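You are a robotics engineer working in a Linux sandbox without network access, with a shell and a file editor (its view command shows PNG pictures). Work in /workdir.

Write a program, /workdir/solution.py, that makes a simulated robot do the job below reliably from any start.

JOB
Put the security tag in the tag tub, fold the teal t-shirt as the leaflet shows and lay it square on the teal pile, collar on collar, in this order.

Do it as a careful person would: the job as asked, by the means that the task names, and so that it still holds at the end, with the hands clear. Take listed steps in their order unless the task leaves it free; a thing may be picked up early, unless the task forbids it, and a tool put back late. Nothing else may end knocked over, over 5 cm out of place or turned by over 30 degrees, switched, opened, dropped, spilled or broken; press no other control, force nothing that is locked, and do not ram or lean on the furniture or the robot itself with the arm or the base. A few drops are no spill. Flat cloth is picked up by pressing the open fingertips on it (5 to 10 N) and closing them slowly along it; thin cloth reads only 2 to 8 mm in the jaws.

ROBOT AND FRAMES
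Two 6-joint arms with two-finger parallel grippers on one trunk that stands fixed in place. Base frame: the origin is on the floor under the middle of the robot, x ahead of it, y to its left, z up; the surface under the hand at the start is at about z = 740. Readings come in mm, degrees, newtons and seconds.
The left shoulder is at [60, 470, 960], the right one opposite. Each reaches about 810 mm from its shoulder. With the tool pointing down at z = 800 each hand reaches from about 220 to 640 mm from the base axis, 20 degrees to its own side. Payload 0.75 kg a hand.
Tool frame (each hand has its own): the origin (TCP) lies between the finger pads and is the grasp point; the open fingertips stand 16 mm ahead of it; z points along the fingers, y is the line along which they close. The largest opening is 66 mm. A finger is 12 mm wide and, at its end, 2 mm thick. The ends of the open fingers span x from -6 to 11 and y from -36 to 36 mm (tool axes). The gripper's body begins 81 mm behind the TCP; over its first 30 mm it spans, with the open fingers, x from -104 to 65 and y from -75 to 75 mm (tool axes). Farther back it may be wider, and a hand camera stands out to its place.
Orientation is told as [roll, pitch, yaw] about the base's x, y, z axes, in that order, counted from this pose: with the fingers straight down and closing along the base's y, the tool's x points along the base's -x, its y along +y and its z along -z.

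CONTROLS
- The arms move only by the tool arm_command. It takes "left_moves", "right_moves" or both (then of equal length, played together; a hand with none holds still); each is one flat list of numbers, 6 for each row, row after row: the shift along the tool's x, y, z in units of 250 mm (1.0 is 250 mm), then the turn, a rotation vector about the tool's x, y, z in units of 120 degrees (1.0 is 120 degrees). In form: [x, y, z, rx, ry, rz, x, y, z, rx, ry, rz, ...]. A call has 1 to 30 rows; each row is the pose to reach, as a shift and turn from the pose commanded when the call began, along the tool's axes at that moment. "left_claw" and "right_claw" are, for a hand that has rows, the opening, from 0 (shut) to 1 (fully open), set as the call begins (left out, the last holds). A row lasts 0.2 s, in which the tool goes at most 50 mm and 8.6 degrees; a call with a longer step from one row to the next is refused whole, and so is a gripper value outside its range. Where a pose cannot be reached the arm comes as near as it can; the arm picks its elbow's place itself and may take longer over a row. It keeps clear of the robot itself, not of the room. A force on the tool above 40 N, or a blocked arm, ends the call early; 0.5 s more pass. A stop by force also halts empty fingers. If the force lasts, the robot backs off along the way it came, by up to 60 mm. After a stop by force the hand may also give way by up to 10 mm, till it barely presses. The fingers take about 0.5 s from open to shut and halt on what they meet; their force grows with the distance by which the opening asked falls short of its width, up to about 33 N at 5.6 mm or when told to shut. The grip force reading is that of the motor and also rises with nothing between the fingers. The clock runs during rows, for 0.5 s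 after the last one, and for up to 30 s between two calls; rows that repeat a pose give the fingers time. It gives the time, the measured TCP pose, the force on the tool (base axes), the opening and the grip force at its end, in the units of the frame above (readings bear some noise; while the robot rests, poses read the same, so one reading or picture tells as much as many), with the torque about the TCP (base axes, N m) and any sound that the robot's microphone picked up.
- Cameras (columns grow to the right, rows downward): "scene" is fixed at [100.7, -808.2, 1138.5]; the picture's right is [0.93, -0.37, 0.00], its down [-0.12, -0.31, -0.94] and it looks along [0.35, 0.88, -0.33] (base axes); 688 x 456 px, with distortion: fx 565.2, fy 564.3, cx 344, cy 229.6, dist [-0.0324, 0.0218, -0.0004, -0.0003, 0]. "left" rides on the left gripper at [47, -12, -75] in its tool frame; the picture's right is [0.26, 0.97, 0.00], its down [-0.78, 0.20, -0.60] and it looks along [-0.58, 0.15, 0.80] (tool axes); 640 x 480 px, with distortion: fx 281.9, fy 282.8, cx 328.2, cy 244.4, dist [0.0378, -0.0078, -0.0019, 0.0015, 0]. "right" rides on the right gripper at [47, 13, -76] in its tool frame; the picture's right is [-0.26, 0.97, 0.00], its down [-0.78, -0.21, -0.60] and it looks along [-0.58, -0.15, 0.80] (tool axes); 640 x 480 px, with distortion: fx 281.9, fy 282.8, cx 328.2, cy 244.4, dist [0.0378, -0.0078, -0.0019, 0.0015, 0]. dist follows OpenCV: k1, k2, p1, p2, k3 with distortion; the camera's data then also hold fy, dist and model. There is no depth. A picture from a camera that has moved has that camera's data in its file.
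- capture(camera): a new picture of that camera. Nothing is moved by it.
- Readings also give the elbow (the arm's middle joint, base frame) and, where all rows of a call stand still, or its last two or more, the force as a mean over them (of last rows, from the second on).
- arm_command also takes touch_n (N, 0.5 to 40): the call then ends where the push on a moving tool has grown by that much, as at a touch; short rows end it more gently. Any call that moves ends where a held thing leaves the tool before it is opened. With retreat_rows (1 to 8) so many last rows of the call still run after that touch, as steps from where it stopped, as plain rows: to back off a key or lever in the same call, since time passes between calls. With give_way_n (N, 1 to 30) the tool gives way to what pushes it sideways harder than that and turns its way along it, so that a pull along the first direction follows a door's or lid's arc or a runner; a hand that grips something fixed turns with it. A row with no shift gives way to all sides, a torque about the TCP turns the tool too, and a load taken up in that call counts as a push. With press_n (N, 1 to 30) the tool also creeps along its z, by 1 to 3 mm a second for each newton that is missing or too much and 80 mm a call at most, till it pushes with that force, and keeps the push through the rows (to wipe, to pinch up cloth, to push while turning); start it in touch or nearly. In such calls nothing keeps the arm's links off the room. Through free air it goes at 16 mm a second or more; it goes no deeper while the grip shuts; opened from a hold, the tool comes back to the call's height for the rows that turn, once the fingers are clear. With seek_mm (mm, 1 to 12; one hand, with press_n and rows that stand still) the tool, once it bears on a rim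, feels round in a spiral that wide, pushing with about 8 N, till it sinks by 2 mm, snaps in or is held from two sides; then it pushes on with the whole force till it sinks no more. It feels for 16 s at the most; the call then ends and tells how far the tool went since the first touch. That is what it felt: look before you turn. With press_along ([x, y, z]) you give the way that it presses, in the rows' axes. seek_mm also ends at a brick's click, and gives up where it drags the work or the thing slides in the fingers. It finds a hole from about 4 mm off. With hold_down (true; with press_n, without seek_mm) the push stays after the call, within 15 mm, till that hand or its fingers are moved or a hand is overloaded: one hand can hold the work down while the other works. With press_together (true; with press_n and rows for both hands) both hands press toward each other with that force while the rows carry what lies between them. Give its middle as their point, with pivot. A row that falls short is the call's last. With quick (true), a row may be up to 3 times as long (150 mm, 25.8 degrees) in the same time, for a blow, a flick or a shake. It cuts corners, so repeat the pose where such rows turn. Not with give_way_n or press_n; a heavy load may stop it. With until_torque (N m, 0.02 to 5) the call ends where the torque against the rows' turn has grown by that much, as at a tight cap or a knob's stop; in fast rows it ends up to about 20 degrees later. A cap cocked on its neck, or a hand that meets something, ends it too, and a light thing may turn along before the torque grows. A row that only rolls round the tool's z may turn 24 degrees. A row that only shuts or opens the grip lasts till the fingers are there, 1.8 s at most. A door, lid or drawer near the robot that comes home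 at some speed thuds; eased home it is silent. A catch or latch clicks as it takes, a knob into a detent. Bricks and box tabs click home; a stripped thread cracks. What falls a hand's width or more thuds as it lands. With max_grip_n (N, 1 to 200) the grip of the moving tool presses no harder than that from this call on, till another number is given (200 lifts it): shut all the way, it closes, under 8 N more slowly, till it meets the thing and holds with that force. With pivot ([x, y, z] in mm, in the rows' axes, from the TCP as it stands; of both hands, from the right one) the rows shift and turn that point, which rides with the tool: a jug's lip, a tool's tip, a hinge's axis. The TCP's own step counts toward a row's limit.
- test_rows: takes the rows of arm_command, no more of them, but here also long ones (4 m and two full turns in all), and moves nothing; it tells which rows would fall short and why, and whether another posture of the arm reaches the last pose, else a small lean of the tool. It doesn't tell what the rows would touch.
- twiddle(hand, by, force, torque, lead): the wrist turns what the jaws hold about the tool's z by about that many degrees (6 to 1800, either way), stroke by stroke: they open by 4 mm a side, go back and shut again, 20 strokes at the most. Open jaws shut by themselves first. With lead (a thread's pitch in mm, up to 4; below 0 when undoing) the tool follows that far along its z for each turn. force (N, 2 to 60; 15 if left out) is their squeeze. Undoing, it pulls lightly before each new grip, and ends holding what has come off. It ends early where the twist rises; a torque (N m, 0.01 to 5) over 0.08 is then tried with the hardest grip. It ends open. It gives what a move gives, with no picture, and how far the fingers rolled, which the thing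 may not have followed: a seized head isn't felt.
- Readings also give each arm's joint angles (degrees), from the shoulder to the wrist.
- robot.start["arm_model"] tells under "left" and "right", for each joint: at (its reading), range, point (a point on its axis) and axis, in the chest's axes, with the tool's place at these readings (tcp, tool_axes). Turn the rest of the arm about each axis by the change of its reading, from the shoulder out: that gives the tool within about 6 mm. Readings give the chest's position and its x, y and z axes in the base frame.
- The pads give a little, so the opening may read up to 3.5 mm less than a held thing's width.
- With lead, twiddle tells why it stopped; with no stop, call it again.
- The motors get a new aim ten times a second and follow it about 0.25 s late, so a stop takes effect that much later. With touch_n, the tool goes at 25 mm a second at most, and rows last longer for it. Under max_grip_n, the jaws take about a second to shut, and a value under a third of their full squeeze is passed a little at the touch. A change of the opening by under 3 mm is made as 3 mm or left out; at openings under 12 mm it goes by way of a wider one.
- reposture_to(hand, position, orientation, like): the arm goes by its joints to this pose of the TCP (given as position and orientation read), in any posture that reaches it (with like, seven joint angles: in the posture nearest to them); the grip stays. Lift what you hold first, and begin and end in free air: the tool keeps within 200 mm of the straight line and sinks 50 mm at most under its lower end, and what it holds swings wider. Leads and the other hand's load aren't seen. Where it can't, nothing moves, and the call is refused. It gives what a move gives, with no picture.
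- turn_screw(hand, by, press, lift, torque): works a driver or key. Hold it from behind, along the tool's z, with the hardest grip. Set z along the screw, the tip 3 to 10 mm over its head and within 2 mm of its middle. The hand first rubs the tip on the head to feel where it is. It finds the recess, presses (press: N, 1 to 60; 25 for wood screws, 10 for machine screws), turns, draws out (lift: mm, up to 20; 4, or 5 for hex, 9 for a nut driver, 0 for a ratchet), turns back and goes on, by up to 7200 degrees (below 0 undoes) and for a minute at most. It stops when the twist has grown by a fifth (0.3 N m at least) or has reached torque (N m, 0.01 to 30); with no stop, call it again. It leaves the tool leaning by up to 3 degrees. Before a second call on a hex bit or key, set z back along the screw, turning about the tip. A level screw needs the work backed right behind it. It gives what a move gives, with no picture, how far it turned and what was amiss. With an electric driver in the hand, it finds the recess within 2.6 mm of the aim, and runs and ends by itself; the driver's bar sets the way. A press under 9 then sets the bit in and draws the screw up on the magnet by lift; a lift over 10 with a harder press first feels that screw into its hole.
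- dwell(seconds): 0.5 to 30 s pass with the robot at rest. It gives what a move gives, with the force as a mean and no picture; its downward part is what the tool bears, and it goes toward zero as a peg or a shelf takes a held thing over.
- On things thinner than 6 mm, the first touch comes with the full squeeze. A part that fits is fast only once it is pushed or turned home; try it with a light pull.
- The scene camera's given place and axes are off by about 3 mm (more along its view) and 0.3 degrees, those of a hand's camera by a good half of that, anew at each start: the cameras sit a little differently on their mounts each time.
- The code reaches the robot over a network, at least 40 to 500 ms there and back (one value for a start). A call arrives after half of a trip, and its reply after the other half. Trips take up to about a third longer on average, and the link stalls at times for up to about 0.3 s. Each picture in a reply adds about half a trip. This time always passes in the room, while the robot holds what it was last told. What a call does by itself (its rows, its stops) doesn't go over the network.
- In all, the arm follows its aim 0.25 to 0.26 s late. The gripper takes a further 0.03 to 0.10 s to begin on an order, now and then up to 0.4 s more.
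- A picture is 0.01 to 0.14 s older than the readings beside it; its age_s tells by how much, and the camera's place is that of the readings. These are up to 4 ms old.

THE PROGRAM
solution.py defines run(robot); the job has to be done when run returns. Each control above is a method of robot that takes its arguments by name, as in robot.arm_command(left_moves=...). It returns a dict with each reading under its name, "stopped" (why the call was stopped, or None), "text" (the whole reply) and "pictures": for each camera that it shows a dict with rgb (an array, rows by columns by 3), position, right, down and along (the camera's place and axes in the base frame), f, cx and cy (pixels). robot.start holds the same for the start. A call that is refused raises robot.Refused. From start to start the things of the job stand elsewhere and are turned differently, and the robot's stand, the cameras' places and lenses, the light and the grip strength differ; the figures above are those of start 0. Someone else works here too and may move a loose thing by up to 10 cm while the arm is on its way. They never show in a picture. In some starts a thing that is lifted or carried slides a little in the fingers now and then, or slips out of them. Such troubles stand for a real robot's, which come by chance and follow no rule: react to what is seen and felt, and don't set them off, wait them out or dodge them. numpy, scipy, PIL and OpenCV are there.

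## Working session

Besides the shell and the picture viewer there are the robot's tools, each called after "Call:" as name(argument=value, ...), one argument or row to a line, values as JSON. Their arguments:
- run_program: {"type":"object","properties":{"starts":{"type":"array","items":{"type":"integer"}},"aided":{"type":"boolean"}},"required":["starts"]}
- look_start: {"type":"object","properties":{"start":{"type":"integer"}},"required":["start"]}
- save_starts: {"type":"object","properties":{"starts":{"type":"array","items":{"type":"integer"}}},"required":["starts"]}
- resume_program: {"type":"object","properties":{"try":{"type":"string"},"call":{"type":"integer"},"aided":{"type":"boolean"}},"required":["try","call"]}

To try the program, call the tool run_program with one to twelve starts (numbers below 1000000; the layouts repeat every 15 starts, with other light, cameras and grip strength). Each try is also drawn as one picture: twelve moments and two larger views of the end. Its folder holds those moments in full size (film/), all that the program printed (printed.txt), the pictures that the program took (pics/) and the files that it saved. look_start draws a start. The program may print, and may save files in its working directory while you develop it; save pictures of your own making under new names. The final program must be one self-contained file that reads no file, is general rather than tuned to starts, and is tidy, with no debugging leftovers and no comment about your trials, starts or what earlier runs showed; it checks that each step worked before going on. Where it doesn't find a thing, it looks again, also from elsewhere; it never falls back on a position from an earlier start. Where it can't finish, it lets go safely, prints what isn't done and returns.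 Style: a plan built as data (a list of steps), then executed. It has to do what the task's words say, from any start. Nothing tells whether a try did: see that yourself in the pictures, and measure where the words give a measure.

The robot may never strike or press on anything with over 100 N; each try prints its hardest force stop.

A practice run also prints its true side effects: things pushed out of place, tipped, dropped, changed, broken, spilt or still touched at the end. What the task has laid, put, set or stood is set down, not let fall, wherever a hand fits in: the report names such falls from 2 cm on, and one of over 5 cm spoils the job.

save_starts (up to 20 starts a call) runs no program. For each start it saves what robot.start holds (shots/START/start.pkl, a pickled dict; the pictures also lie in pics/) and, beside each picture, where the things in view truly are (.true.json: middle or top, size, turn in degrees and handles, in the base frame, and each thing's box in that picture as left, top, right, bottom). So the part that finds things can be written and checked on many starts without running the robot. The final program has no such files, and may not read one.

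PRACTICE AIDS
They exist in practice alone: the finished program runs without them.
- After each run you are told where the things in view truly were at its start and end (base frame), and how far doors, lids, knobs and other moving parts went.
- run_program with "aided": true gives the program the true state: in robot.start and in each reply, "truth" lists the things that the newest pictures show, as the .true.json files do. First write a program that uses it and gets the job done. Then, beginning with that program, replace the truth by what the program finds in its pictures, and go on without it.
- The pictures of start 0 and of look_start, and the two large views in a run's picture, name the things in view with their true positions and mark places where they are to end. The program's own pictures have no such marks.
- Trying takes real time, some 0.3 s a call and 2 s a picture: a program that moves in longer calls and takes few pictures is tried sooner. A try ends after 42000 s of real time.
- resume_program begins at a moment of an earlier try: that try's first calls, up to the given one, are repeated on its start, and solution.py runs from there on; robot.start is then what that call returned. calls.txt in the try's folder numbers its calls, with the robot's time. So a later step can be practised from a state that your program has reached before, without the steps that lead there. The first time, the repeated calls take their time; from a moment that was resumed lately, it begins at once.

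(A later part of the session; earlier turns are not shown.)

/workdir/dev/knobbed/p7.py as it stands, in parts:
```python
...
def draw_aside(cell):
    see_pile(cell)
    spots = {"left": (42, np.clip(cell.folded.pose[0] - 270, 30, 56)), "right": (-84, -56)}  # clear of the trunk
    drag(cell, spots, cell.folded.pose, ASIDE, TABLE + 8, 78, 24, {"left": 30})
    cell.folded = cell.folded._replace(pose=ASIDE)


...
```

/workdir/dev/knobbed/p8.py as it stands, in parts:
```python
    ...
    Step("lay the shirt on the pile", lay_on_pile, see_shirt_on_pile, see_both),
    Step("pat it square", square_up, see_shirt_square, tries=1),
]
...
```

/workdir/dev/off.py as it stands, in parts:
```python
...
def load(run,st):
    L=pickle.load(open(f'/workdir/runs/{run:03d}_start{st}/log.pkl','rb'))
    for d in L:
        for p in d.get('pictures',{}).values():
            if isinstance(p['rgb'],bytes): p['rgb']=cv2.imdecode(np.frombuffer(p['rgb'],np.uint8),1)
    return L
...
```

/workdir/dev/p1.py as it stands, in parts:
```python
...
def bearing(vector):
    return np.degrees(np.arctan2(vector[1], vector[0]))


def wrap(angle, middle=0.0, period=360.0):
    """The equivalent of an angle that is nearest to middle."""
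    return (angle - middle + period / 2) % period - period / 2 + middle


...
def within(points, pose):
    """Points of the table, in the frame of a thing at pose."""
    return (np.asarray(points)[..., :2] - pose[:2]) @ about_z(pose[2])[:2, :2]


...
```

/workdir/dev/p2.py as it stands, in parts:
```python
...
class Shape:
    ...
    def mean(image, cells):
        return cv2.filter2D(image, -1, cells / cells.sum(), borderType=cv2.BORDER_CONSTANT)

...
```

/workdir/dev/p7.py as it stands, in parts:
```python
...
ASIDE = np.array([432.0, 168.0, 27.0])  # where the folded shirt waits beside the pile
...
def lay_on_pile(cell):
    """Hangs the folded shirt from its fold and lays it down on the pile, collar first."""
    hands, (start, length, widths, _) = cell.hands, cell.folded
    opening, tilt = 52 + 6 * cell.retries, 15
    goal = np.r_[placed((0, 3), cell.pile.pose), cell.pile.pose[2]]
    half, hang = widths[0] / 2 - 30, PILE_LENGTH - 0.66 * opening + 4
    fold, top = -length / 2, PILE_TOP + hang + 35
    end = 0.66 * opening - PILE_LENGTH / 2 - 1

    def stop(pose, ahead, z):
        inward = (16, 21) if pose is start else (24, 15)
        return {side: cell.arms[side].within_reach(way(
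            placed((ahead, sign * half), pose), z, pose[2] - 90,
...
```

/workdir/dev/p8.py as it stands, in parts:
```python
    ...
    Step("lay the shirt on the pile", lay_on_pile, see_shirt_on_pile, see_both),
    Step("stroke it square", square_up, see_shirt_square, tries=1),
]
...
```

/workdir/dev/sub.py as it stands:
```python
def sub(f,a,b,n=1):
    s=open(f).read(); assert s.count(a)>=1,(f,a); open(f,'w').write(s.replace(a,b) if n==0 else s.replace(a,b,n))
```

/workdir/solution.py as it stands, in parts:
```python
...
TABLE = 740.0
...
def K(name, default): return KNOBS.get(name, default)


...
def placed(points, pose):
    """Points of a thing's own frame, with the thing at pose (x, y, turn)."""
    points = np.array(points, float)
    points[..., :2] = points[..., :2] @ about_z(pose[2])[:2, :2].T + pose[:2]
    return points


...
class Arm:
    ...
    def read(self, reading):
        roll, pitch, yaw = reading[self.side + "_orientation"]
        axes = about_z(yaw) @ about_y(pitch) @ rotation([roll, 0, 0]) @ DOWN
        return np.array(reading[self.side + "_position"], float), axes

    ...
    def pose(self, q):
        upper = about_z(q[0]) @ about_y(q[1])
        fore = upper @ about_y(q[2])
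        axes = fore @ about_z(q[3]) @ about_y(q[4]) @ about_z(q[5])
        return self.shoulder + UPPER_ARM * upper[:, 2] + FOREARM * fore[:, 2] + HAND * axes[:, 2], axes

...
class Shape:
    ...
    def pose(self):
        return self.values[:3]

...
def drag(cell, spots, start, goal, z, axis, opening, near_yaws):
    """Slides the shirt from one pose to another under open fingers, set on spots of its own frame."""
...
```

```bash
cd /workdir/dev && cp p7.py p7_stroke.txt && cp p7_pat.txt p7.py && PYTHONPATH=. python3 - <<'E'
from sub import sub
sub('p7.py','''    spots = {"left": (42, np.clip(cell.folded.pose[0] - 270, 30, 56)), "right": (-84, -56)}  # clear of the trunk
    spots = K('spots', spots)  #DEV
    drag(cell, spots, cell.folded.pose, ASIDE, TABLE + 8, K('axis', 78), K('dopen', 24), K('yaws', {"left": 30}))
''','''    near = np.clip(cell.folded.pose[0] - 270, 30, 50)  # clear of the trunk
    drag(cell, {"left": (48, near - 95), "right": (-88, near)}, cell.folded.pose, ASIDE, TABLE + 8, 107, 24,
         {"left": 30})
''')
sub('p7.py','placed((0, 3), cell.pile.pose)','placed((-2, 3), cell.pile.pose)')
sub('p8.py','stroke it square','pat it square')
E
cat e14.py spy.py; ./b.sh e14; python3 -c "import ast;ast.parse(open('../solution.py').read())"
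```

```text
import pickle, time
np.set_printoptions(precision=1, suppress=True, linewidth=200)
LOG = []
def note(*a):
    with open('notes.txt', 'a') as f: print(*a, file=f)
class Spy:
    def __init__(s, robot):
        s.r = robot; s.start = robot.start; s.Refused = robot.Refused; s.hands = None; s.n = 0; s.t0 = time.time()
        LOG.append({**robot.start, 'call': 'start'})
    def __getattr__(s, name):
        def f(**kw):
            rep = getattr(s.r, name)(**kw); s.n += 1
            d = {**rep, 'call': name, 'n': s.n, 'args': {k: v for k, v in kw.items() if 'moves' not in k}}; LOG.append(d)
            if name == 'arm_command':
                for h in SIDES:
                    if h + '_moves' in kw and s.hands:
                        a = s.hands.arms[h]; m = a.miss(rep); d[h + '_dbg'] = dict(angles=a.angles.copy(), play=a.play.copy(), trim=a.trim.copy(), aim=a.aim.copy(), offsets=a.offsets.copy())
                        note(f"{s.n:3d} t={rep['time']:.1f} w={time.time()-s.t0:.0f} {h[0]} n={len(kw[h+'_moves'])//6} at={a.waypoint(rep)} miss={m[:3]} F={np.array(rep[h+'_ft_force'])} g={rep[h+'_grip_width']} gf={rep[h+'_finger_force']} {str(rep['stopped'])[:90] if rep['stopped'] else ''}")
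            else: note(f"{s.n:3d} {name} {kw if name!='test_rows' else ''}")
            for t in rep.get('truth', []):
                if t['name'] == 'teal t-shirt' and name == 'capture' and kw['camera'] == 'scene': note('    SHIRT', t.get('own_corners'), 'neck', t.get('neck'), 'top', t.get('top_z'), 'open', t.get('lies_open'))
            return rep
        return f
    def save(s):
        for d in LOG:
            for p in d.get('pictures', {}).values():
                if not isinstance(p['rgb'], bytes): p['rgb'] = cv2.imencode('.png', p['rgb'])[1].tobytes()
        pickle.dump(LOG, open('log.pkl', 'wb'))

def tag(name):
    LOG[-1].setdefault('tags', []).append(name); note('####', name)
def peek(cell, name, *cams):
    for c in cams: cell.robot.capture(camera=c)
    tag(name)
def piles():
    F = {}
    for d in LOG:
        for t in d.get('truth', []):
            if 'folded' in t['name']: F[round((t['centre'][2] - 750) / 21)] = (*t['centre'][:2], t['yaw'] + 90)
    return np.array([F[k] for k in sorted(F)]).astype(int).tolist()
CENTRES={0:(501,142),1:(430,76),2:(499,60),3:(442,114),4:(464,99),5:(414,80),6:(478,105),7:(489,132),8:(462,107),9:(431,35),10:(434,-29),11:(433,118),12:(431,1),13:(419,25),14:(443,178)}
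def layout(robot):
    t=[t for t in robot.start.get('truth', []) if t['name']=='teal t-shirt']
    return min(CENTRES,key=lambda k:np.hypot(*np.subtract(CENTRES[k],t[0]['centre'][:2]))) if t else None
VARS = {}
plain_run = run
def run(robot):
    robot = Spy(robot); k = layout(robot); KNOBS.update(VARS.get(k, {})); note('VAR', k, KNOBS)
    try: plain_run(robot)
    finally: robot.save()
```

Call:
run_program(
  starts=[60,61,62,63,64,65,66,67,68,72,73,74],
  aided=true,
)

```text
start 60: the program ran to its end; ended at 303 s after 167 calls; force stops 0; side effects: none; picture: runs/056_start60/film.png
truly, at the start (base frame, mm): security tag middle [411.0, 321.0, 751.0], turned -129.0 degrees; tag tub top [371.0, -288.0, 744.0], turned -61.0 degrees; teal t-shirt middle [501.0, 142.0, 744.0], its own corners (two of the hem, then the upper outer ends) [[294.0, 305.0, 745.0], [593.0, 162.0, 747.0], [618.0, -115.0, 743.0], [543.0, 382.0, 741.0]], the middle of its top edge [666.0, 147.0, 742.0], 75% lying open; tag tub middle [371.0, -288.0, 760.0], turned -61.0 degrees
truly, at the end (base frame, mm): security tag middle [376.0, -289.0, 755.0], turned 165.0 degrees; teal t-shirt middle [600.0, -319.0, 816.0], its own corners (two of the hem, then the upper outer ends) [[648.0, -275.0, 811.0], [666.0, -312.0, 812.0], [673.0, -365.0, 812.0], [600.0, -251.0, 812.0]], the middle of its top edge [713.0, -282.0, 804.0], 29% lying open; folded teal t-shirt middle [608.0, -315.0, 792.0], turned -64.0 degrees; folded teal t-shirt middle [611.0, -316.0, 771.0], turned -63.0 degrees; folded teal t-shirt middle [609.0, -318.0, 750.0], turned -65.0 degrees; tag tub middle [371.0, -288.0, 760.0], turned -61.0 degrees
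Done.

start 61: the program ran to its end; ended at 326 s after 170 calls; force stops 0; side effects: none; picture: runs/056_start61/film.png
truly, at the start (base frame, mm): security tag middle [270.0, 297.0, 751.0], turned 86.0 degrees; tag tub top [343.0, -331.0, 744.0], turned -99.0 degrees; teal t-shirt middle [430.0, 76.0, 744.0], its own corners (two of the hem, then the upper outer ends) [[225.0, 241.0, 746.0], [522.0, 95.0, 747.0], [544.0, -182.0, 743.0], [474.0, 316.0, 741.0]], the middle of its top edge [596.0, 79.0, 742.0], 75% lying open; tag tub middle [343.0, -331.0, 760.0], turned -99.0 degrees; folded teal t-shirt middle [566.0, -370.0, 792.0], turned -75.0 degrees; folded teal t-shirt middle [571.0, -362.0, 771.0], turned -74.0 degrees
truly, at the end (base frame, mm): security tag middle [348.0, -325.0, 755.0], turned -143.0 degrees; tag tub top [343.0, -331.0, 744.0], turned -99.0 degrees; teal t-shirt middle [566.0, -374.0, 816.0], its own corners (two of the hem, then the upper outer ends) [[627.0, -349.0, 811.0], [645.0, -391.0, 808.0], [646.0, -435.0, 815.0], [612.0, -381.0, 832.0]], the middle of its top edge [676.0, -341.0, 804.0], 29% lying open; folded teal t-shirt middle [572.0, -367.0, 792.0], turned -78.0 degrees; folded teal t-shirt middle [577.0, -360.0, 771.0], turned -77.0 degrees; folded teal t-shirt middle [573.0, -361.0, 750.0], turned -78.0 degrees; tag tub middle [343.0, -331.0, 760.0], turned -99.0 degrees
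Done.

start 62: the program ran to its end; ended at 299 s after 176 calls; force stops 0; side effects: none; picture: runs/056_start62/film.png
truly, at the start (base frame, mm): security tag middle [474.0, 412.0, 751.0], turned 11.0 degrees; tag tub top [327.0, -330.0, 744.0], turned -95.0 degrees; teal t-shirt middle [499.0, 60.0, 744.0], its own corners (two of the hem, then the upper outer ends) [[305.0, 239.0, 746.0], [592.0, 73.0, 747.0], [595.0, -205.0, 742.0], [559.0, 296.0, 741.0]], the middle of its top edge [664.0, 52.0, 742.0], 75% lying open; tag tub middle [327.0, -330.0, 760.0], turned -95.0 degrees
truly, at the end (base frame, mm): security tag middle [322.0, -335.0, 755.0], turned 41.0 degrees; tag tub top [327.0, -330.0, 744.0], turned -95.0 degrees; teal t-shirt middle [512.0, -427.0, 815.0], its own corners (two of the hem, then the upper outer ends) [[573.0, -417.0, 815.0], [569.0, -465.0, 811.0], [559.0, -479.0, 811.0], [553.0, -458.0, 832.0]], the middle of its top edge [631.0, -429.0, 804.0], 30% lying open; folded teal t-shirt middle [518.0, -422.0, 792.0], turned -91.0 degrees; folded teal t-shirt middle [526.0, -423.0, 771.0], turned -89.0 degrees; folded teal t-shirt middle [522.0, -425.0, 750.0], turned -91.0 degrees; tag tub middle [327.0, -330.0, 760.0], turned -95.0 degrees
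Done.

start 63: the program ran to its end; ended at 292 s after 172 calls; force stops 0; side effects: none; picture: runs/056_start63/film.png
truly, at the start (base frame, mm): security tag middle [327.0, 425.0, 751.0], turned 36.0 degrees; tag tub top [269.0, -329.0, 744.0], turned -92.0 degrees; teal t-shirt middle [442.0, 114.0, 744.0], its own corners (two of the hem, then the upper outer ends) [[229.0, 269.0, 746.0], [533.0, 138.0, 747.0], [569.0, -137.0, 743.0], [474.0, 356.0, 741.0]], the middle of its top edge [607.0, 126.0, 742.0], 75% lying open; tag tub middle [269.0, -329.0, 760.0], turned -92.0 degrees; folded teal t-shirt middle [500.0, -337.0, 792.0], turned -68.0 degrees; folded teal t-shirt middle [503.0, -334.0, 771.0], turned -67.0 degrees; folded teal t-shirt middle [501.0, -340.0, 750.0], turned -69.0 degrees
truly, at the end (base frame, mm): security tag middle [267.0, -331.0, 755.0], turned 43.0 degrees; teal t-shirt middle [497.0, -349.0, 816.0], its own corners (two of the hem, then the upper outer ends) [[559.0, -313.0, 817.0], [563.0, -359.0, 817.0], [539.0, -381.0, 811.0], [580.0, -364.0, 820.0]], the middle of its top edge [615.0, -335.0, 806.0], 27% lying open; folded teal t-shirt middle [503.0, -341.0, 792.0], turned -71.0 degrees; folded teal t-shirt middle [506.0, -338.0, 771.0], turned -69.0 degrees; folded teal t-shirt middle [503.0, -339.0, 750.0], turned -71.0 degrees; tag tub middle [269.0, -329.0, 760.0], turned -92.0 degrees
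Done.

start 64: the program ran to its end; ended at 339 s after 185 calls; force stops 0; side effects: none; picture: runs/056_start64/film.png
truly, at the start (base frame, mm): security tag middle [333.0, 396.0, 751.0], turned -28.0 degrees; tag tub top [350.0, -366.0, 744.0], turned -90.0 degrees; teal t-shirt middle [464.0, 99.0, 744.0], its own corners (two of the hem, then the upper outer ends) [[240.0, 238.0, 746.0], [554.0, 129.0, 747.0], [609.0, -143.0, 743.0], [479.0, 343.0, 741.0]], the middle of its top edge [628.0, 122.0, 742.0], 75% lying open; tag tub middle [350.0, -366.0, 760.0], turned -90.0 degrees; folding leaflet middle [762.0, 54.0, 873.0], turned -88.0 degrees
truly, at the end (base frame, mm): security tag middle [347.0, -369.0, 755.0], turned 44.0 degrees; tag tub top [350.0, -366.0, 744.0], turned -90.0 degrees; teal t-shirt middle [549.0, -362.0, 815.0], its own corners (two of the hem, then the upper outer ends) [[617.0, -313.0, 805.0], [629.0, -385.0, 813.0], [613.0, -411.0, 812.0], [596.0, -382.0, 828.0]], the middle of its top edge [667.0, -349.0, 805.0], 28% lying open; folded teal t-shirt middle [556.0, -355.0, 792.0], turned -74.0 degrees; folded teal t-shirt middle [565.0, -350.0, 771.0], turned -75.0 degrees; folded teal t-shirt middle [561.0, -350.0, 750.0], turned -76.0 degrees; tag tub middle [350.0, -366.0, 760.0], turned -90.0 degrees
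Done.

start 65: the program ran to its end; ended at 307 s after 178 calls; force stops 0; side effects: none; picture: runs/056_start65/film.png
truly, at the start (base frame, mm): security tag middle [388.0, 349.0, 751.0], turned -172.0 degrees; tag tub top [242.0, -412.0, 744.0], turned -84.0 degrees; teal t-shirt middle [414.0, 80.0, 744.0], its own corners (two of the hem, then the upper outer ends) [[212.0, 250.0, 746.0], [506.0, 97.0, 747.0], [522.0, -181.0, 743.0], [463.0, 318.0, 741.0]], the middle of its top edge [579.0, 79.0, 742.0], 75% lying open; folded teal t-shirt middle [447.0, -402.0, 792.0], turned -76.0 degrees; folded teal t-shirt middle [452.0, -393.0, 771.0], turned -75.0 degrees; folded teal t-shirt middle [449.0, -399.0, 750.0], turned -77.0 degrees; tag tub middle [242.0, -412.0, 760.0], turned -84.0 degrees; folding leaflet middle [738.0, -92.0, 873.0], turned -89.0 degrees
truly, at the end (base frame, mm): security tag middle [234.0, -412.0, 755.0], turned 141.0 degrees; teal t-shirt middle [461.0, -405.0, 815.0], its own corners (two of the hem, then the upper outer ends) [[522.0, -353.0, 809.0], [529.0, -432.0, 814.0], [537.0, -440.0, 810.0], [540.0, -387.0, 803.0]], the middle of its top edge [578.0, -394.0, 801.0], 30% lying open; folded teal t-shirt middle [461.0, -399.0, 792.0], turned -80.0 degrees; folded teal t-shirt middle [465.0, -391.0, 771.0], turned -78.0 degrees; folded teal t-shirt middle [462.0, -392.0, 750.0], turned -79.0 degrees; tag tub middle [242.0, -412.0, 760.0], turned -84.0 degrees
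Done.

start 66: the program ran to its end; ended at 328 s after 175 calls; force stops 0; side effects: none; picture: runs/056_start66/film.png
truly, at the start (base frame, mm): security tag middle [329.0, 346.0, 751.0], turned -100.0 degrees; tag tub top [282.0, -323.0, 744.0], turned -103.0 degrees; teal t-shirt middle [478.0, 105.0, 744.0], its own corners (two of the hem, then the upper outer ends) [[244.0, 227.0, 746.0], [564.0, 141.0, 747.0], [640.0, -126.0, 743.0], [474.0, 349.0, 741.0]], the middle of its top edge [639.0, 140.0, 742.0], 75% lying open; tag tub middle [282.0, -323.0, 760.0], turned -103.0 degrees; folded teal t-shirt middle [491.0, -322.0, 792.0], turned -93.0 degrees; folded teal t-shirt middle [497.0, -318.0, 771.0], turned -92.0 degrees; folded teal t-shirt middle [491.0, -326.0, 750.0], turned -94.0 degrees
truly, at the end (base frame, mm): security tag middle [277.0, -320.0, 755.0], turned 32.0 degrees; tag tub top [282.0, -323.0, 744.0], turned -103.0 degrees; teal t-shirt middle [487.0, -328.0, 815.0], its own corners (two of the hem, then the upper outer ends) [[569.0, -296.0, 810.0], [553.0, -384.0, 809.0], [526.0, -417.0, 813.0], [552.0, -348.0, 812.0]], the middle of its top edge [604.0, -343.0, 801.0], 29% lying open; folded teal t-shirt middle [490.0, -323.0, 792.0], turned -96.0 degrees; folded teal t-shirt middle [495.0, -324.0, 771.0], turned -94.0 degrees; folded teal t-shirt middle [491.0, -326.0, 750.0], turned -95.0 degrees; tag tub middle [282.0, -323.0, 760.0], turned -103.0 degrees
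Done.

start 67: the program ran to its end; ended at 328 s after 167 calls; force stops 0; side effects: none; picture: runs/056_start67/film.png
truly, at the start (base frame, mm): security tag middle [335.0, 353.0, 751.0], turned 105.0 degrees; tag tub top [326.0, -330.0, 744.0], turned -89.0 degrees; teal t-shirt middle [489.0, 132.0, 744.0], its own corners (two of the hem, then the upper outer ends) [[277.0, 289.0, 746.0], [580.0, 155.0, 747.0], [613.0, -121.0, 742.0], [524.0, 374.0, 741.0]], the middle of its top edge [654.0, 142.0, 742.0], 75% lying open; tag tub middle [326.0, -330.0, 760.0], turned -89.0 degrees; folded teal t-shirt middle [558.0, -319.0, 792.0], turned -107.0 degrees; folded teal t-shirt middle [563.0, -319.0, 771.0], turned -106.0 degrees; folded teal t-shirt middle [556.0, -321.0, 750.0], turned -109.0 degrees
truly, at the end (base frame, mm): security tag middle [326.0, -333.0, 755.0], turned 141.0 degrees; tag tub top [326.0, -330.0, 744.0], turned -89.0 degrees; teal t-shirt middle [553.0, -332.0, 816.0], its own corners (two of the hem, then the upper outer ends) [[637.0, -314.0, 816.0], [621.0, -392.0, 813.0], [583.0, -395.0, 812.0], [621.0, -375.0, 817.0]], the middle of its top edge [650.0, -386.0, 804.0], 28% lying open; folded teal t-shirt middle [564.0, -326.0, 792.0], turned -104.0 degrees; folded teal t-shirt middle [568.0, -331.0, 771.0], turned -103.0 degrees; folded teal t-shirt middle [567.0, -325.0, 750.0], turned -100.0 degrees; tag tub middle [326.0, -330.0, 760.0], turned -89.0 degrees
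Done.

start 68: the program ran to its end; ended at 295 s after 185 calls; force stops 0; side effects: none; picture: runs/056_start68/film.png
truly, at the start (base frame, mm): security tag middle [323.0, 376.0, 751.0], turned -35.0 degrees; tag tub top [300.0, -336.0, 744.0], turned -99.0 degrees; teal t-shirt middle [462.0, 107.0, 744.0], its own corners (two of the hem, then the upper outer ends) [[244.0, 255.0, 745.0], [553.0, 133.0, 747.0], [597.0, -141.0, 743.0], [487.0, 349.0, 741.0]], the middle of its top edge [627.0, 123.0, 742.0], 75% lying open; tag tub middle [300.0, -336.0, 760.0], turned -99.0 degrees
truly, at the end (base frame, mm): security tag middle [295.0, -340.0, 755.0], turned 37.0 degrees; tag tub top [300.0, -336.0, 744.0], turned -99.0 degrees; teal t-shirt middle [529.0, -317.0, 816.0], its own corners (two of the hem, then the upper outer ends) [[606.0, -291.0, 807.0], [585.0, -385.0, 816.0], [575.0, -344.0, 807.0], [569.0, -359.0, 821.0]], the middle of its top edge [647.0, -332.0, 804.0], 29% lying open; folded teal t-shirt middle [538.0, -316.0, 792.0], turned -93.0 degrees; folded teal t-shirt middle [544.0, -315.0, 771.0], turned -91.0 degrees; folded teal t-shirt middle [540.0, -315.0, 750.0], turned -92.0 degrees; tag tub middle [300.0, -336.0, 760.0], turned -99.0 degrees
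Done.

start 72: the program ran to its end; ended at 336 s after 172 calls; force stops 0; side effects: none; picture: runs/056_start72/film.png
truly, at the start (base frame, mm): security tag middle [410.0, 323.0, 751.0], turned 26.0 degrees; tag tub top [264.0, -344.0, 744.0], turned -95.0 degrees; teal t-shirt middle [431.0, 1.0, 744.0], its own corners (two of the hem, then the upper outer ends) [[221.0, 161.0, 745.0], [522.0, 22.0, 747.0], [551.0, -254.0, 743.0], [469.0, 242.0, 741.0]], the middle of its top edge [596.0, 8.0, 742.0], 75% lying open; tag tub middle [264.0, -344.0, 760.0], turned -95.0 degrees; folded teal t-shirt middle [482.0, -482.0, 792.0], turned -73.0 degrees; folded teal t-shirt middle [486.0, -475.0, 771.0], turned -72.0 degrees; folded teal t-shirt middle [483.0, -481.0, 750.0], turned -75.0 degrees
truly, at the end (base frame, mm): security tag middle [260.0, -345.0, 755.0], turned 43.0 degrees; tag tub top [264.0, -344.0, 744.0], turned -95.0 degrees; teal t-shirt middle [486.0, -483.0, 815.0], its own corners (two of the hem, then the upper outer ends) [[543.0, -452.0, 821.0], [575.0, -523.0, 808.0], [552.0, -501.0, 808.0], [553.0, -478.0, 823.0]], the middle of its top edge [599.0, -470.0, 808.0], 30% lying open; folded teal t-shirt middle [494.0, -478.0, 792.0], turned -76.0 degrees; folded teal t-shirt middle [497.0, -473.0, 771.0], turned -74.0 degrees; folded teal t-shirt middle [494.0, -473.0, 750.0], turned -76.0 degrees; tag tub middle [264.0, -344.0, 760.0], turned -95.0 degrees
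Done.

start 73: the program ran to its end; ended at 320 s after 180 calls; force stops 0; side effects: none; picture: runs/056_start73/film.png
truly, at the start (base frame, mm): security tag middle [369.0, 287.0, 751.0], turned -70.0 degrees; tag tub top [227.0, -449.0, 744.0], turned -94.0 degrees; teal t-shirt middle [419.0, 25.0, 744.0], its own corners (two of the hem, then the upper outer ends) [[209.0, 185.0, 746.0], [510.0, 47.0, 747.0], [539.0, -230.0, 743.0], [457.0, 266.0, 741.0]], the middle of its top edge [584.0, 33.0, 742.0], 76% lying open; folded teal t-shirt middle [460.0, -386.0, 792.0], turned -95.0 degrees; folded teal t-shirt middle [465.0, -384.0, 771.0], turned -94.0 degrees; folded teal t-shirt middle [459.0, -392.0, 750.0], turned -97.0 degrees; tag tub middle [227.0, -449.0, 760.0], turned -94.0 degrees; folding leaflet middle [766.0, 49.0, 873.0], turned -94.0 degrees
truly, at the end (base frame, mm): security tag middle [219.0, -453.0, 755.0], turned 43.0 degrees; tag tub top [227.0, -449.0, 744.0], turned -94.0 degrees; teal t-shirt middle [449.0, -390.0, 814.0], its own corners (two of the hem, then the upper outer ends) [[511.0, -377.0, 814.0], [505.0, -431.0, 810.0], [475.0, -483.0, 813.0], [524.0, -408.0, 806.0]], the middle of its top edge [569.0, -405.0, 804.0], 30% lying open; folded teal t-shirt middle [457.0, -391.0, 792.0], turned -99.0 degrees; folded teal t-shirt middle [462.0, -393.0, 771.0], turned -97.0 degrees; folded teal t-shirt middle [458.0, -394.0, 750.0], turned -98.0 degrees; tag tub middle [227.0, -449.0, 760.0], turned -94.0 degrees
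Done.

start 74: the program ran to its end; ended at 309 s after 174 calls; force stops 0; side effects: none; picture: runs/056_start74/film.png
truly, at the start (base frame, mm): security tag middle [354.0, 405.0, 751.0], turned -120.0 degrees; tag tub top [256.0, -289.0, 744.0], turned -67.0 degrees; teal t-shirt middle [443.0, 178.0, 744.0], its own corners (two of the hem, then the upper outer ends) [[223.0, 324.0, 746.0], [533.0, 205.0, 747.0], [580.0, -69.0, 743.0], [465.0, 421.0, 741.0]], the middle of its top edge [608.0, 196.0, 742.0], 75% lying open; folding leaflet middle [742.0, 157.0, 873.0], turned -97.0 degrees; tag tub middle [256.0, -289.0, 760.0], turned -67.0 degrees; folded teal t-shirt middle [476.0, -328.0, 792.0], turned -98.0 degrees; folded teal t-shirt middle [482.0, -329.0, 771.0], turned -96.0 degrees; folded teal t-shirt middle [475.0, -337.0, 750.0], turned -99.0 degrees
truly, at the end (base frame, mm): security tag middle [248.0, -290.0, 755.0], turned -25.0 degrees; teal t-shirt middle [464.0, -337.0, 814.0], its own corners (two of the hem, then the upper outer ends) [[543.0, -326.0, 814.0], [520.0, -391.0, 813.0], [527.0, -423.0, 811.0], [536.0, -349.0, 814.0]], the middle of its top edge [577.0, -360.0, 803.0], 31% lying open; folded teal t-shirt middle [468.0, -328.0, 792.0], turned -100.0 degrees; folded teal t-shirt middle [473.0, -333.0, 771.0], turned -99.0 degrees; folded teal t-shirt middle [469.0, -334.0, 750.0], turned -100.0 degrees; tag tub middle [256.0, -289.0, 760.0], turned -67.0 degrees; folding leaflet middle [742.0, 157.0, 873.0], turned -97.0 degrees
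Done.
```

```bash
cd /workdir/dev && python3 s16.py ov_end 4 56:60 56:61 56:62 56:63 56:64 56:65 56:66 56:67 56:68 56:72 56:73 56:74; for s in 60 61 62 63 64 65 66 67 68 72 73 74; do echo $s $(grep -E 'overhang|TROUBLE' ../runs/056_start$s/notes.txt | cut -c1-24); done
```

```text
60 ov end [-115  -76] [105 -93] [100  89] [-106   88] neck [109. -16.] W 182 top 34.0 pile [ 608 -315   26] low [-0. -3. -1.]
61 ov end [-102  -88] [110 -93] [ 90 102] [-106   90] neck [107.   4.] W 195 top 37.0 pile [ 572 -367   12] low [2. 6. 0.]
62 ov end [-107  -90] [113 -89] [104  93] [-106   85] neck [113.  -5.] W 183 top 37.0 pile [ 518 -422   -1] low [ 4. -3.  0.]
63 ov end [-119  -79] [103 -96] [115  62] [-99  88] neck [108. -31.] W 184 top 32.0 pile [ 503 -341   19] low [1. 2. 0.]
64 ov end [-117  -80] [  93 -100] [105  78] [-100   85] neck [108. -25.] W 184 top 36.0 pile [ 556 -355   16] low [ 6.  3. -2.]
65 ov end [-102  -97] [ 107 -101] [97 99] [-100   90] neck [116. -15.] W 200 top 34.0 pile [ 461 -399   10] low [2. 7. 1.]
66 ov end [-104  -88] [109 -93] [104  96] [-105   80] neck [115.  -8.] W 190 top 33.0 pile [ 490 -323   -6] low [ 1. -3.  1.]
67 ov end [-119  -76] [  82 -108] [105  80] [-104   77] neck [ 98. -37.] W 188 top 34.0 pile [ 564 -326  -14] low [3. 2. 4.]
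68 ov end [-118  -75] [  89 -108] [108  79] [-101   87] neck [110. -10.] W 194 top 39.0 pile [ 538 -316   -3] low [2. 1. 1.]
72 ov end [-116  -88] [ 96 -92] [96 97] [-106   91] neck [104. -18.] W 188 top 35.0 pile [ 494 -478   14] low [1. 5. 0.]
73 ov end [-104  -90] [116 -78] [ 89 103] [-110   90] neck [113.   4.] W 194 top 33.0 pile [ 457 -391   -9] low [ 1. -3.  1.]
74 ov end [-108  -94] [113 -96] [ 87 106] [-98  84] neck [113. -13.] W 201 top 33.0 pile [ 468 -328  -10] low [ 2. -6.  0.]
60 overhang 12.316659092 overhang 3.9345511547
61 overhang 7.6147130708
62 overhang 8.8478473918 overhang 3.3675458914
63 overhang 13.391760691 overhang 13.391760691
64 overhang 21.183898479 overhang 4.7831627873
65 overhang 13.783835527 overhang 5.4556307582
66 overhang 11.529147286 overhang 4.5661838238
67 overhang 18.833015726 overhang 5.7758401703
68 overhang 17.077939506 overhang 11.391585025
72 overhang 12.469896763 overhang 7.5321290180
73 overhang 11.026889691 overhang 10.372840973
74 overhang 19.125350921 overhang 10.498811512
```

View /workdir/dev/z.png

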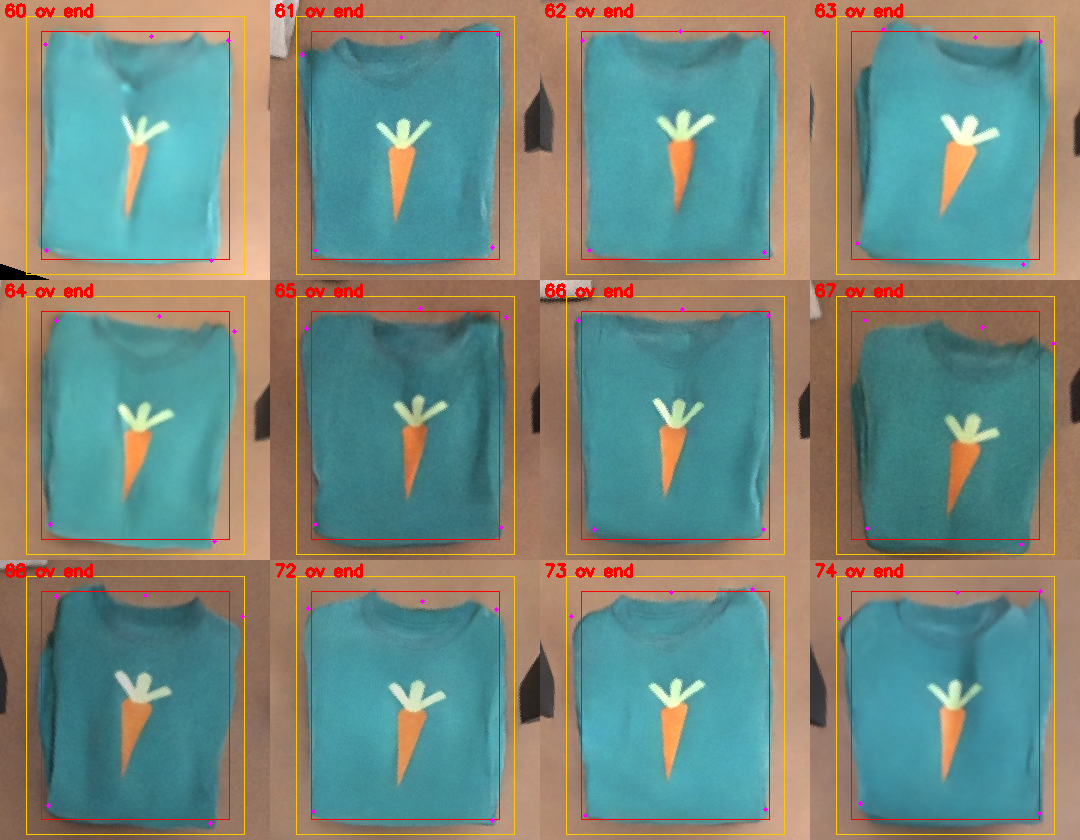

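```bash
cd /workdir/dev && ls ../runs | grep -E '^0(3[4-9]|56)' | tr '\n' ' '; cat m4.py; cat off.py; cat > s20.py <<'E'
from off import *
import glob
# s20.py RUN... : skew of the chest by stage, from truth
for run in map(int,sys.argv[1:]):
    R=[]
    for p in sorted(glob.glob(f'../runs/{run:03d}_start*')):
        try: L=pickle.load(open(p+'/log.pkl','rb'))
        except Exception: continue
        F={}; row={}
        for d in L:
            for t in d.get('truth',[]):
                if 'folded' in t['name']: F[round((t['centre'][2]-750)/21)]=t
                if 'own_corners' in t: T=t
            for name in d.get('tags',[]):
                if name in('ov packet','ov met','ov laid','ov end'):
                    C=np.array(T['corners'],float)[:,:2]; N=np.array(T['neck'],float)[:2]; M=C.mean(0)
                    a=S.bearing(N-M); c=S.within(C,np.r_[M,a]); o=np.argsort(np.arctan2(c[:,1],c[:,0])); C=C[o]  # br, fr, fl, bl
                    fold=S.bearing(C[3]-C[0])-90; B=(C[0]+C[3])/2
                    if name in ('ov laid','ov end'):
                        P=np.array([*F[2]['centre'][:2],F[2]['yaw']+90]); extra=[S.wrap(fold-P[2]),S.within(B,P)[1],S.within(N,P)[1],*S.within(np.array(T['centre'],float),P)]
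                    else: extra=[]
                    key=name if name not in row or name!='ov laid' else 'ov pat'
                    row[key]=[S.within(N,np.r_[B,fold])[1]]+extra
        if 'ov end' in row:
            row.setdefault('ov pat',row['ov laid'])
            r=np.concatenate([row[k] for k in('ov packet','ov met','ov laid','ov pat','ov end')]); R.append(r); print(p[8:],' '.join(f'{x:5.0f}' for x in r))
    print('mean       ',' '.join(f'{x:5.1f}' for x in np.mean(R,0))); print('sd         ',' '.join(f'{x:5.1f}' for x in np.std(R,0)))
E
python3 s20.py 35 36 56
```

```text
034_start25 035_start15 035_start17 035_start22 035_start24 035_start25 035_start26 035_start27 035_start28 035_start29 035_start33 035_start34 035_start35 036_start30 036_start31 036_start32 036_start36 036_start37 036_start38 036_start39 036_start40 036_start41 036_start42 036_start44 036_start49 037_start30 038_start36 038_start43 038_start45 038_start46 038_start47 038_start48 038_start50 038_start52 038_start53 038_start54 038_start55 038_start56 039_start36 056_start60 056_start61 056_start62 056_start63 056_start64 056_start65 056_start66 056_start67 056_start68 056_start72 056_start73 056_start74 """m4.py RUN:START ... packet, met, laid for dev runs"""
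from off import *
ims=[]
for a in sys.argv[1:]:
    run,st=map(int,a.split(':')); L,arms,V=calibrated(run,st); F={}; done=set()
    for d in L:
        for t in d.get('truth',[]):
            if 'folded' in t['name']: F[round((t['centre'][2]-750)/21)]=t
            if 'own_corners' in t: T=t
        for name in {'ov packet','ov met','ov laid'}&set(d.get('tags',[]))-done:
            done.add(name); z=815 if 'laid' in name else 752
            P=np.array([*F[2]['centre'][:2],F[2]['yaw']+90]) if 'laid' in name else np.array([*T['centre'][:2],90 if 'packet' in name else 27.])
            X,Y=np.meshgrid(np.arange(145,-130,-1.),np.arange(130,-130,-1.),indexing='ij'); out=None
            for c in (['right'] if 'laid' in name else ['left','right']):
                v=[v for v in V if v.cam==c and v.n<=d['n']][-1]; v.masks['rgb']=v.rgb[:,:,::-1].copy()
                im=np.ascontiguousarray(v.sample('rgb',S.placed(np.dstack([X,Y,np.full_like(X,z)]),P)).astype(np.uint8))
                if out is None: out=im
                else: dark=(out.max(2)<60)&(im.max(2)>out.max(2)); out[dark]=im[dark]
            C=S.own(np.array(T['own_corners']+[T['neck']],float),P)
            if 'laid' in name:
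                cv2.rectangle(out,(130-94,145-114),(130+94,145+114),(0,0,255),1); c=S.own(np.array(T['corners'],float),P); print(a,'corners',*c[np.argsort(np.arctan2(c[:,1],c[:,0]))].round().astype(int),'neck',C[4].round(),'top',T['top_z']-802)
            for c,col in zip(C,[(0,255,255)]*2+[(255,0,255),(255,0,0),(0,0,255)]): cv2.circle(out,(int(130-c[1]),int(145-c[0])),3,col,-1)
            ims.append(label(out,a))
grid(ims,6)
import sys,pickle,glob,numpy as np,cv2,time,json
sys.path.insert(0,'/workdir'); import solution as S
S.own=S.within; S.note=S.note if 'fake' in sys.argv[0] else (lambda *a:None)
np.set_printoptions(precision=1,suppress=True,linewidth=200)
def load(run,st):
    L=pickle.load(open(f'/workdir/runs/{run:03d}_start{st}/log.pkl','rb'))
    for d in L:
        for p in d.get('pictures',{}).values():
            if isinstance(p['rgb'],bytes): p['rgb']=cv2.imdecode(np.frombuffer(p['rgb'],np.uint8),1)
    return L
def views(L,arms=None,mounts=None):
    arms=arms or {h:S.Arm(h,L[0]) for h in S.SIDES}; mounts=mounts or {c:np.zeros(6) for c in ('left','right','scene')}; V=[]
    for d in L:
        if 'left_position' in d: last=d
        for c,p in d.get('pictures',{}).items():
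            v=S.View(p,mounts[c],arms.get(c),last); v.cam=c; v.rgb=p['rgb']; v.n=d.get('n',0); v.pic=p; V.append(v)
    return arms,mounts,V
def truth(st): return json.load(open(f'/workdir/shots/{st%15}/pics/000_scene.true.json'))['things']
def rigid(A,B):
    a,b=A-A.mean(0),B-B.mean(0); th=np.arctan2((a[:,0]*b[:,1]-a[:,1]*b[:,0]).sum(),(a*b).sum())
    R=np.array([[np.cos(th),-np.sin(th)],[np.sin(th),np.cos(th)]]); return np.r_[B.mean(0)-R@A.mean(0),np.degrees(th)]
def shirt_pose(T):
    t=[t for t in T if 'own_corners' in t][0]
    return rigid(np.array([[26,26],[10,-251],[9,251],[96,1.]]),np.array(t['own_corners'][1:]+[t['neck']])[:,:2])
def draw(v,shapes,cols=('teal',),limit=8):
    im=v.rgb[:,:,::-1].copy(); pos,ax=v.frame()
    def px(P): return cv2.projectPoints(np.asarray(P,float).reshape(-1,3),np.zeros(3),np.zeros(3),v.matrix,v.distortion)[0][:,0]
    for c in cols:
        r,_=v.edges(c)
        if len(r):
            for q in px(np.c_[r,np.ones(len(r))]): cv2.circle(im,tuple(int(x) for x in q),1,(255,0,0),-1)
    for s in shapes:
        seen=(s.points()-pos)@ax; ok=(seen[:,2]>15)&(np.abs(seen[:,:2]).max(1)<1.6*seen[:,2])
        if ok.sum()<3: continue
        q=px(seen[ok]).astype(np.int32)
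        cv2.polylines(im,[cv2.convexHull(q) if s.solid else q],True,(0,0,255),1)
    return im if v.cam=='scene' else im[::-1,::-1]
def sheet(ims,cols=4,W=400,f='/workdir/dev/z.png'):
    ims=[cv2.resize(np.ascontiguousarray(i),(W,W*3//4),interpolation=cv2.INTER_AREA) for i in ims]
    while len(ims)%cols: ims.append(ims[0]*0)
    cv2.imwrite(f,np.vstack([np.hstack(ims[i:i+cols]) for i in range(0,len(ims),cols)]))
def calibrated(run,st):
    L=load(run,st); arms,mounts,V=views(L)
    for d in L[::-1]:
        for h in S.SIDES:
            if h+'_dbg' in d and not arms[h].offsets.any(): arms[h].offsets[:]=d[h+'_dbg']['offsets']
    return L,arms,V
def ortho(v,z=745,x0=150,x1=700,y0=-280,y1=380,s=.75):
    X,Y=np.meshgrid(np.arange(x1,x0,-1/s),np.arange(y1,y0,-1/s),indexing='ij')
    v.masks['rgb']=v.rgb[:,:,::-1].copy(); return v.sample('rgb',np.dstack([X,Y,np.full_like(X,z)])).astype(np.uint8)
def mosaic(vs,z=745,**k):
    ims=np.array([ortho(v,z,**k) for v in vs]); out=ims[0].copy()
    for im in ims[1:]:
        dark=(out.max(2)<75)&(im.max(2)>out.max(2)); out[dark]=im[dark]
    return out
def grid(ims,cols,f='/workdir/dev/z.png'):
    ims=list(ims)
    while len(ims)%cols: ims.append(ims[0]*0)
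    cv2.imwrite(f,np.vstack([np.hstack(ims[i:i+cols]) for i in range(0,len(ims),cols)]))
def label(im,t): im=np.ascontiguousarray(im); cv2.putText(im,str(t),(4,16),0,0.55,(0,0,255),2); return im
def tagged(L,V,name):
    """views taken in the captures that end at a tag"""
    out=[]
    for i,d in enumerate(L):
        if name in d.get('tags',[]):
            ns=[]
            while L[i]['call']=='capture': ns.append(L[i]['n']); i-=1
            out.append([v for v in V if v.n in ns])
    return out
def crop(v,c,r,W=400,Hh=300):
    pos,ax=v.frame(); c=(np.array(c,float)-pos)@ax; u=(c[:2]/c[2]*v.matrix[0,0]+v.matrix[:2,2]); q=int(r*v.matrix[0,0]/c[2])
    im=cv2.resize(cv2.getRectSubPix(v.rgb[:,:,::-1].copy(),(2*q,int(2*q*Hh/W)),tuple(u)),(W,Hh),interpolation=cv2.INTER_CUBIC)
    return im if v.cam=='scene' else np.ascontiguousarray(im[::-1,::-1])
def top(L,V,name,i=0,**k):
    t=tagged(L,V,name); k={**dict(x0=170,x1=720,y0=-320,y1=400,s=.55),**k}
    if len(t)<=i and i>=0 or not t: return np.zeros((len(np.arange(k['x1'],k['x0'],-1/k['s'])),len(np.arange(k['y1'],k['y0'],-1/k['s'])),3),np.uint8)
    return mosaic([v for v in t[i] if v.cam!='scene'],k.pop('z',745),**k)
035_start15    -0    -8    -8     3    -2     2    -4    -0    -8     3    -2     2    -4    -0    -7     2    -1     0    -4    -1
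035_start17    17     8    15     4    -2    28    -8     3    22     1     3    28    -9     3    22     1     4    29    -7     3
035_start22    -3   -11    -1     1     6    11    -2    -4     0     2     5    12    -1    -3     2     1     4    11    -1    -3
035_start24    16     5    10     6    -7    26   -10    -2     9     7    -8    26    -9    -0    10     7    -8    27    -9    -1
035_start25     1    -3    -6     2    -2     0    -6    -1    -6     2    -2     0    -6    -1    -6     2    -1     0    -6     0
035_start26   -26   -31   -16     6    -1     8    -6     6   -16     6    -1     8    -6     6   -16     6    -1     8    -6     6
035_start27     1     3     7     3    -1    19    -2     0     7     4    -2    18    -2     0     6     4    -2    19    -2     0
035_start28     9     7   -17     3    -4   -12    -2    -5   -17     3    -4   -12    -2    -5   -16     2    -3   -12    -1    -4
035_start29    -9    -8     1     2    -2     7    -1    -0     1     2    -2     6    -1    -0     1     2    -2     8    -1    -0
035_start33   -17   -21     1    -0    -1    -1    -1    -4     1     0    -1    -0    -2    -2     1    -0    -1     0    -1    -3
035_start34    10    13    12     0     2    15    -2     1    12     0     1    14    -2     1    12    -1     3    12    -2     1
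035_start35     1    -6     1     4    -4    14    -2    -1    -1     5    -4    13    -2    -1    -2     4    -3    12    -2    -1
mean         -0.0  -4.3  -0.1   3.0  -1.6   9.9  -3.9  -0.5   0.2   2.8  -1.3   9.6  -3.9  -0.2   0.6   2.6  -0.9   9.5  -3.6  -0.2
sd           12.2  12.2   9.8   2.0   3.1  11.1   2.8   2.9  10.7   2.1   3.2  11.0   2.9   2.6  10.7   2.2   3.3  11.2   2.8   2.6
036_start30    -6    -7   -26    -3     5   -30    -5     3   -27    -2     4   -30    -4     3   -26    -2     5   -30    -4     3
036_start31    -4    -9    -7     3     2     4   -12    -4    -7     3     2     4   -12    -4    -5     3     0     5   -11    -4
036_start32   -11   -25    -3    -1     4    -5    -7    -5    -3    -1     4    -5    -7    -5    -2    -1     3    -2    -7    -5
036_start37    -3   -10    -1    -0     2    -0    -5    -6    -2     0     1     0    -5    -5    -0     1    -1     2    -5    -6
036_start38   -23   -24    -9     1     4     0   -13     3    -9     1     4     0   -13     3    -9     1     4    -1   -13     3
036_start39    -7   -11    -6     0     2    -4    -9    -8    -7     1     1    -4    -9    -8    -6     1     2    -2    -9    -8
036_start40     4    -3     0    -3     3    -6    -7    -3     1    -3     3    -5    -6    -2     1    -2     2    -3    -6    -2
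036_start41   -38   -58   -16     5     1     4    -6     1   -15     5     0     4    -5     0   -16     6    -2     6    -6    -0
036_start42     3   -14     6    -1    -2     1    -9    -7     7    -1    -2     1    -9    -6     6    -0    -2     3    -9    -6
036_start44   -21   -22   -11    -4     2   -23    -6    -8   -12    -4     3   -24    -7    -8   -11    -4     4   -23    -6    -8
036_start49     2    -4    -2    -2    -1   -11    -2    -5    -1    -2    -2    -9    -1    -4     1    -2    -0    -8    -1    -4
mean         -9.4 -16.9  -6.8  -0.4   1.9  -6.4  -7.4  -3.5  -6.7  -0.3   1.7  -6.1  -7.0  -3.2  -6.0   0.0   1.2  -4.7  -7.0  -3.5
sd           12.4  14.9   8.2   2.4   1.9  10.5   3.1   3.9   8.6   2.5   2.0  10.7   3.4   3.8   8.7   2.6   2.3  11.0   3.2   3.6
056_start60    -9    -9   -12    -3     6   -19    -8    -1   -11    -3     6   -18    -8    -0   -10    -3     6   -16    -9    -0
056_start61    -1     4     2     0     1     4    -8    -5     2     0     1     4    -8    -5    -1     1     1     4    -7    -6
056_start62    -7    -2    -1    -2    -1    -8    -6    -6    -0    -1    -1    -7    -6    -6    -0    -1    -2    -5    -6    -5
056_start63   -13    -4    -9    -7     4   -34    -9    -7    -9    -7     4   -33    -9    -6    -9    -7     5   -31    -8    -6
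056_start64    -8     3    -5    -6     1   -25    -8    -6    -6    -6     3   -26    -8    -5    -5    -6     2   -25    -9    -5
056_start65   -13    -6    -9    -2    -4   -19    -2    -8    -8    -1    -3   -16    -2    -7    -9    -1    -3   -15    -1    -6
056_start66     1     1    -9     0    -2   -10    -1    -5    -8     1    -3    -8    -2    -5    -5     0    -4    -8    -2    -5
056_start67     9    22   -19    -6     0   -40    -9    -9   -17    -6     0   -38    -9    -8   -17    -6     1   -37    -9    -8
056_start68    28    32     6    -7     7   -13    -9    -2     7    -7     7   -12    -9    -2     8    -6     6   -10    -9    -1
056_start72     5     5    -7    -3     2   -18    -9    -3    -7    -4     3   -18    -9    -3    -8    -3     2   -18    -9    -3
056_start73    -8    -7    -4     1     0     2    -9    -1    -4     2    -0     4    -8    -0    -4     2    -0     4    -8    -0
056_start74   -21   -18     5    -4    -5   -13    -2   -11     3    -3    -6   -14    -3   -10     5    -3    -5   -13    -2   -10
mean         -3.0   1.8  -5.1  -3.1   0.8 -16.1  -6.7  -5.3  -4.8  -3.0   0.8 -15.2  -6.6  -4.9  -4.6  -2.7   0.6 -14.2  -6.7  -4.6
sd           12.2  12.9   7.0   2.8   3.5  12.3   3.1   3.0   6.4   2.9   3.6  12.4   2.7   2.8   6.5   2.9   3.6  12.0   2.9   2.8
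```

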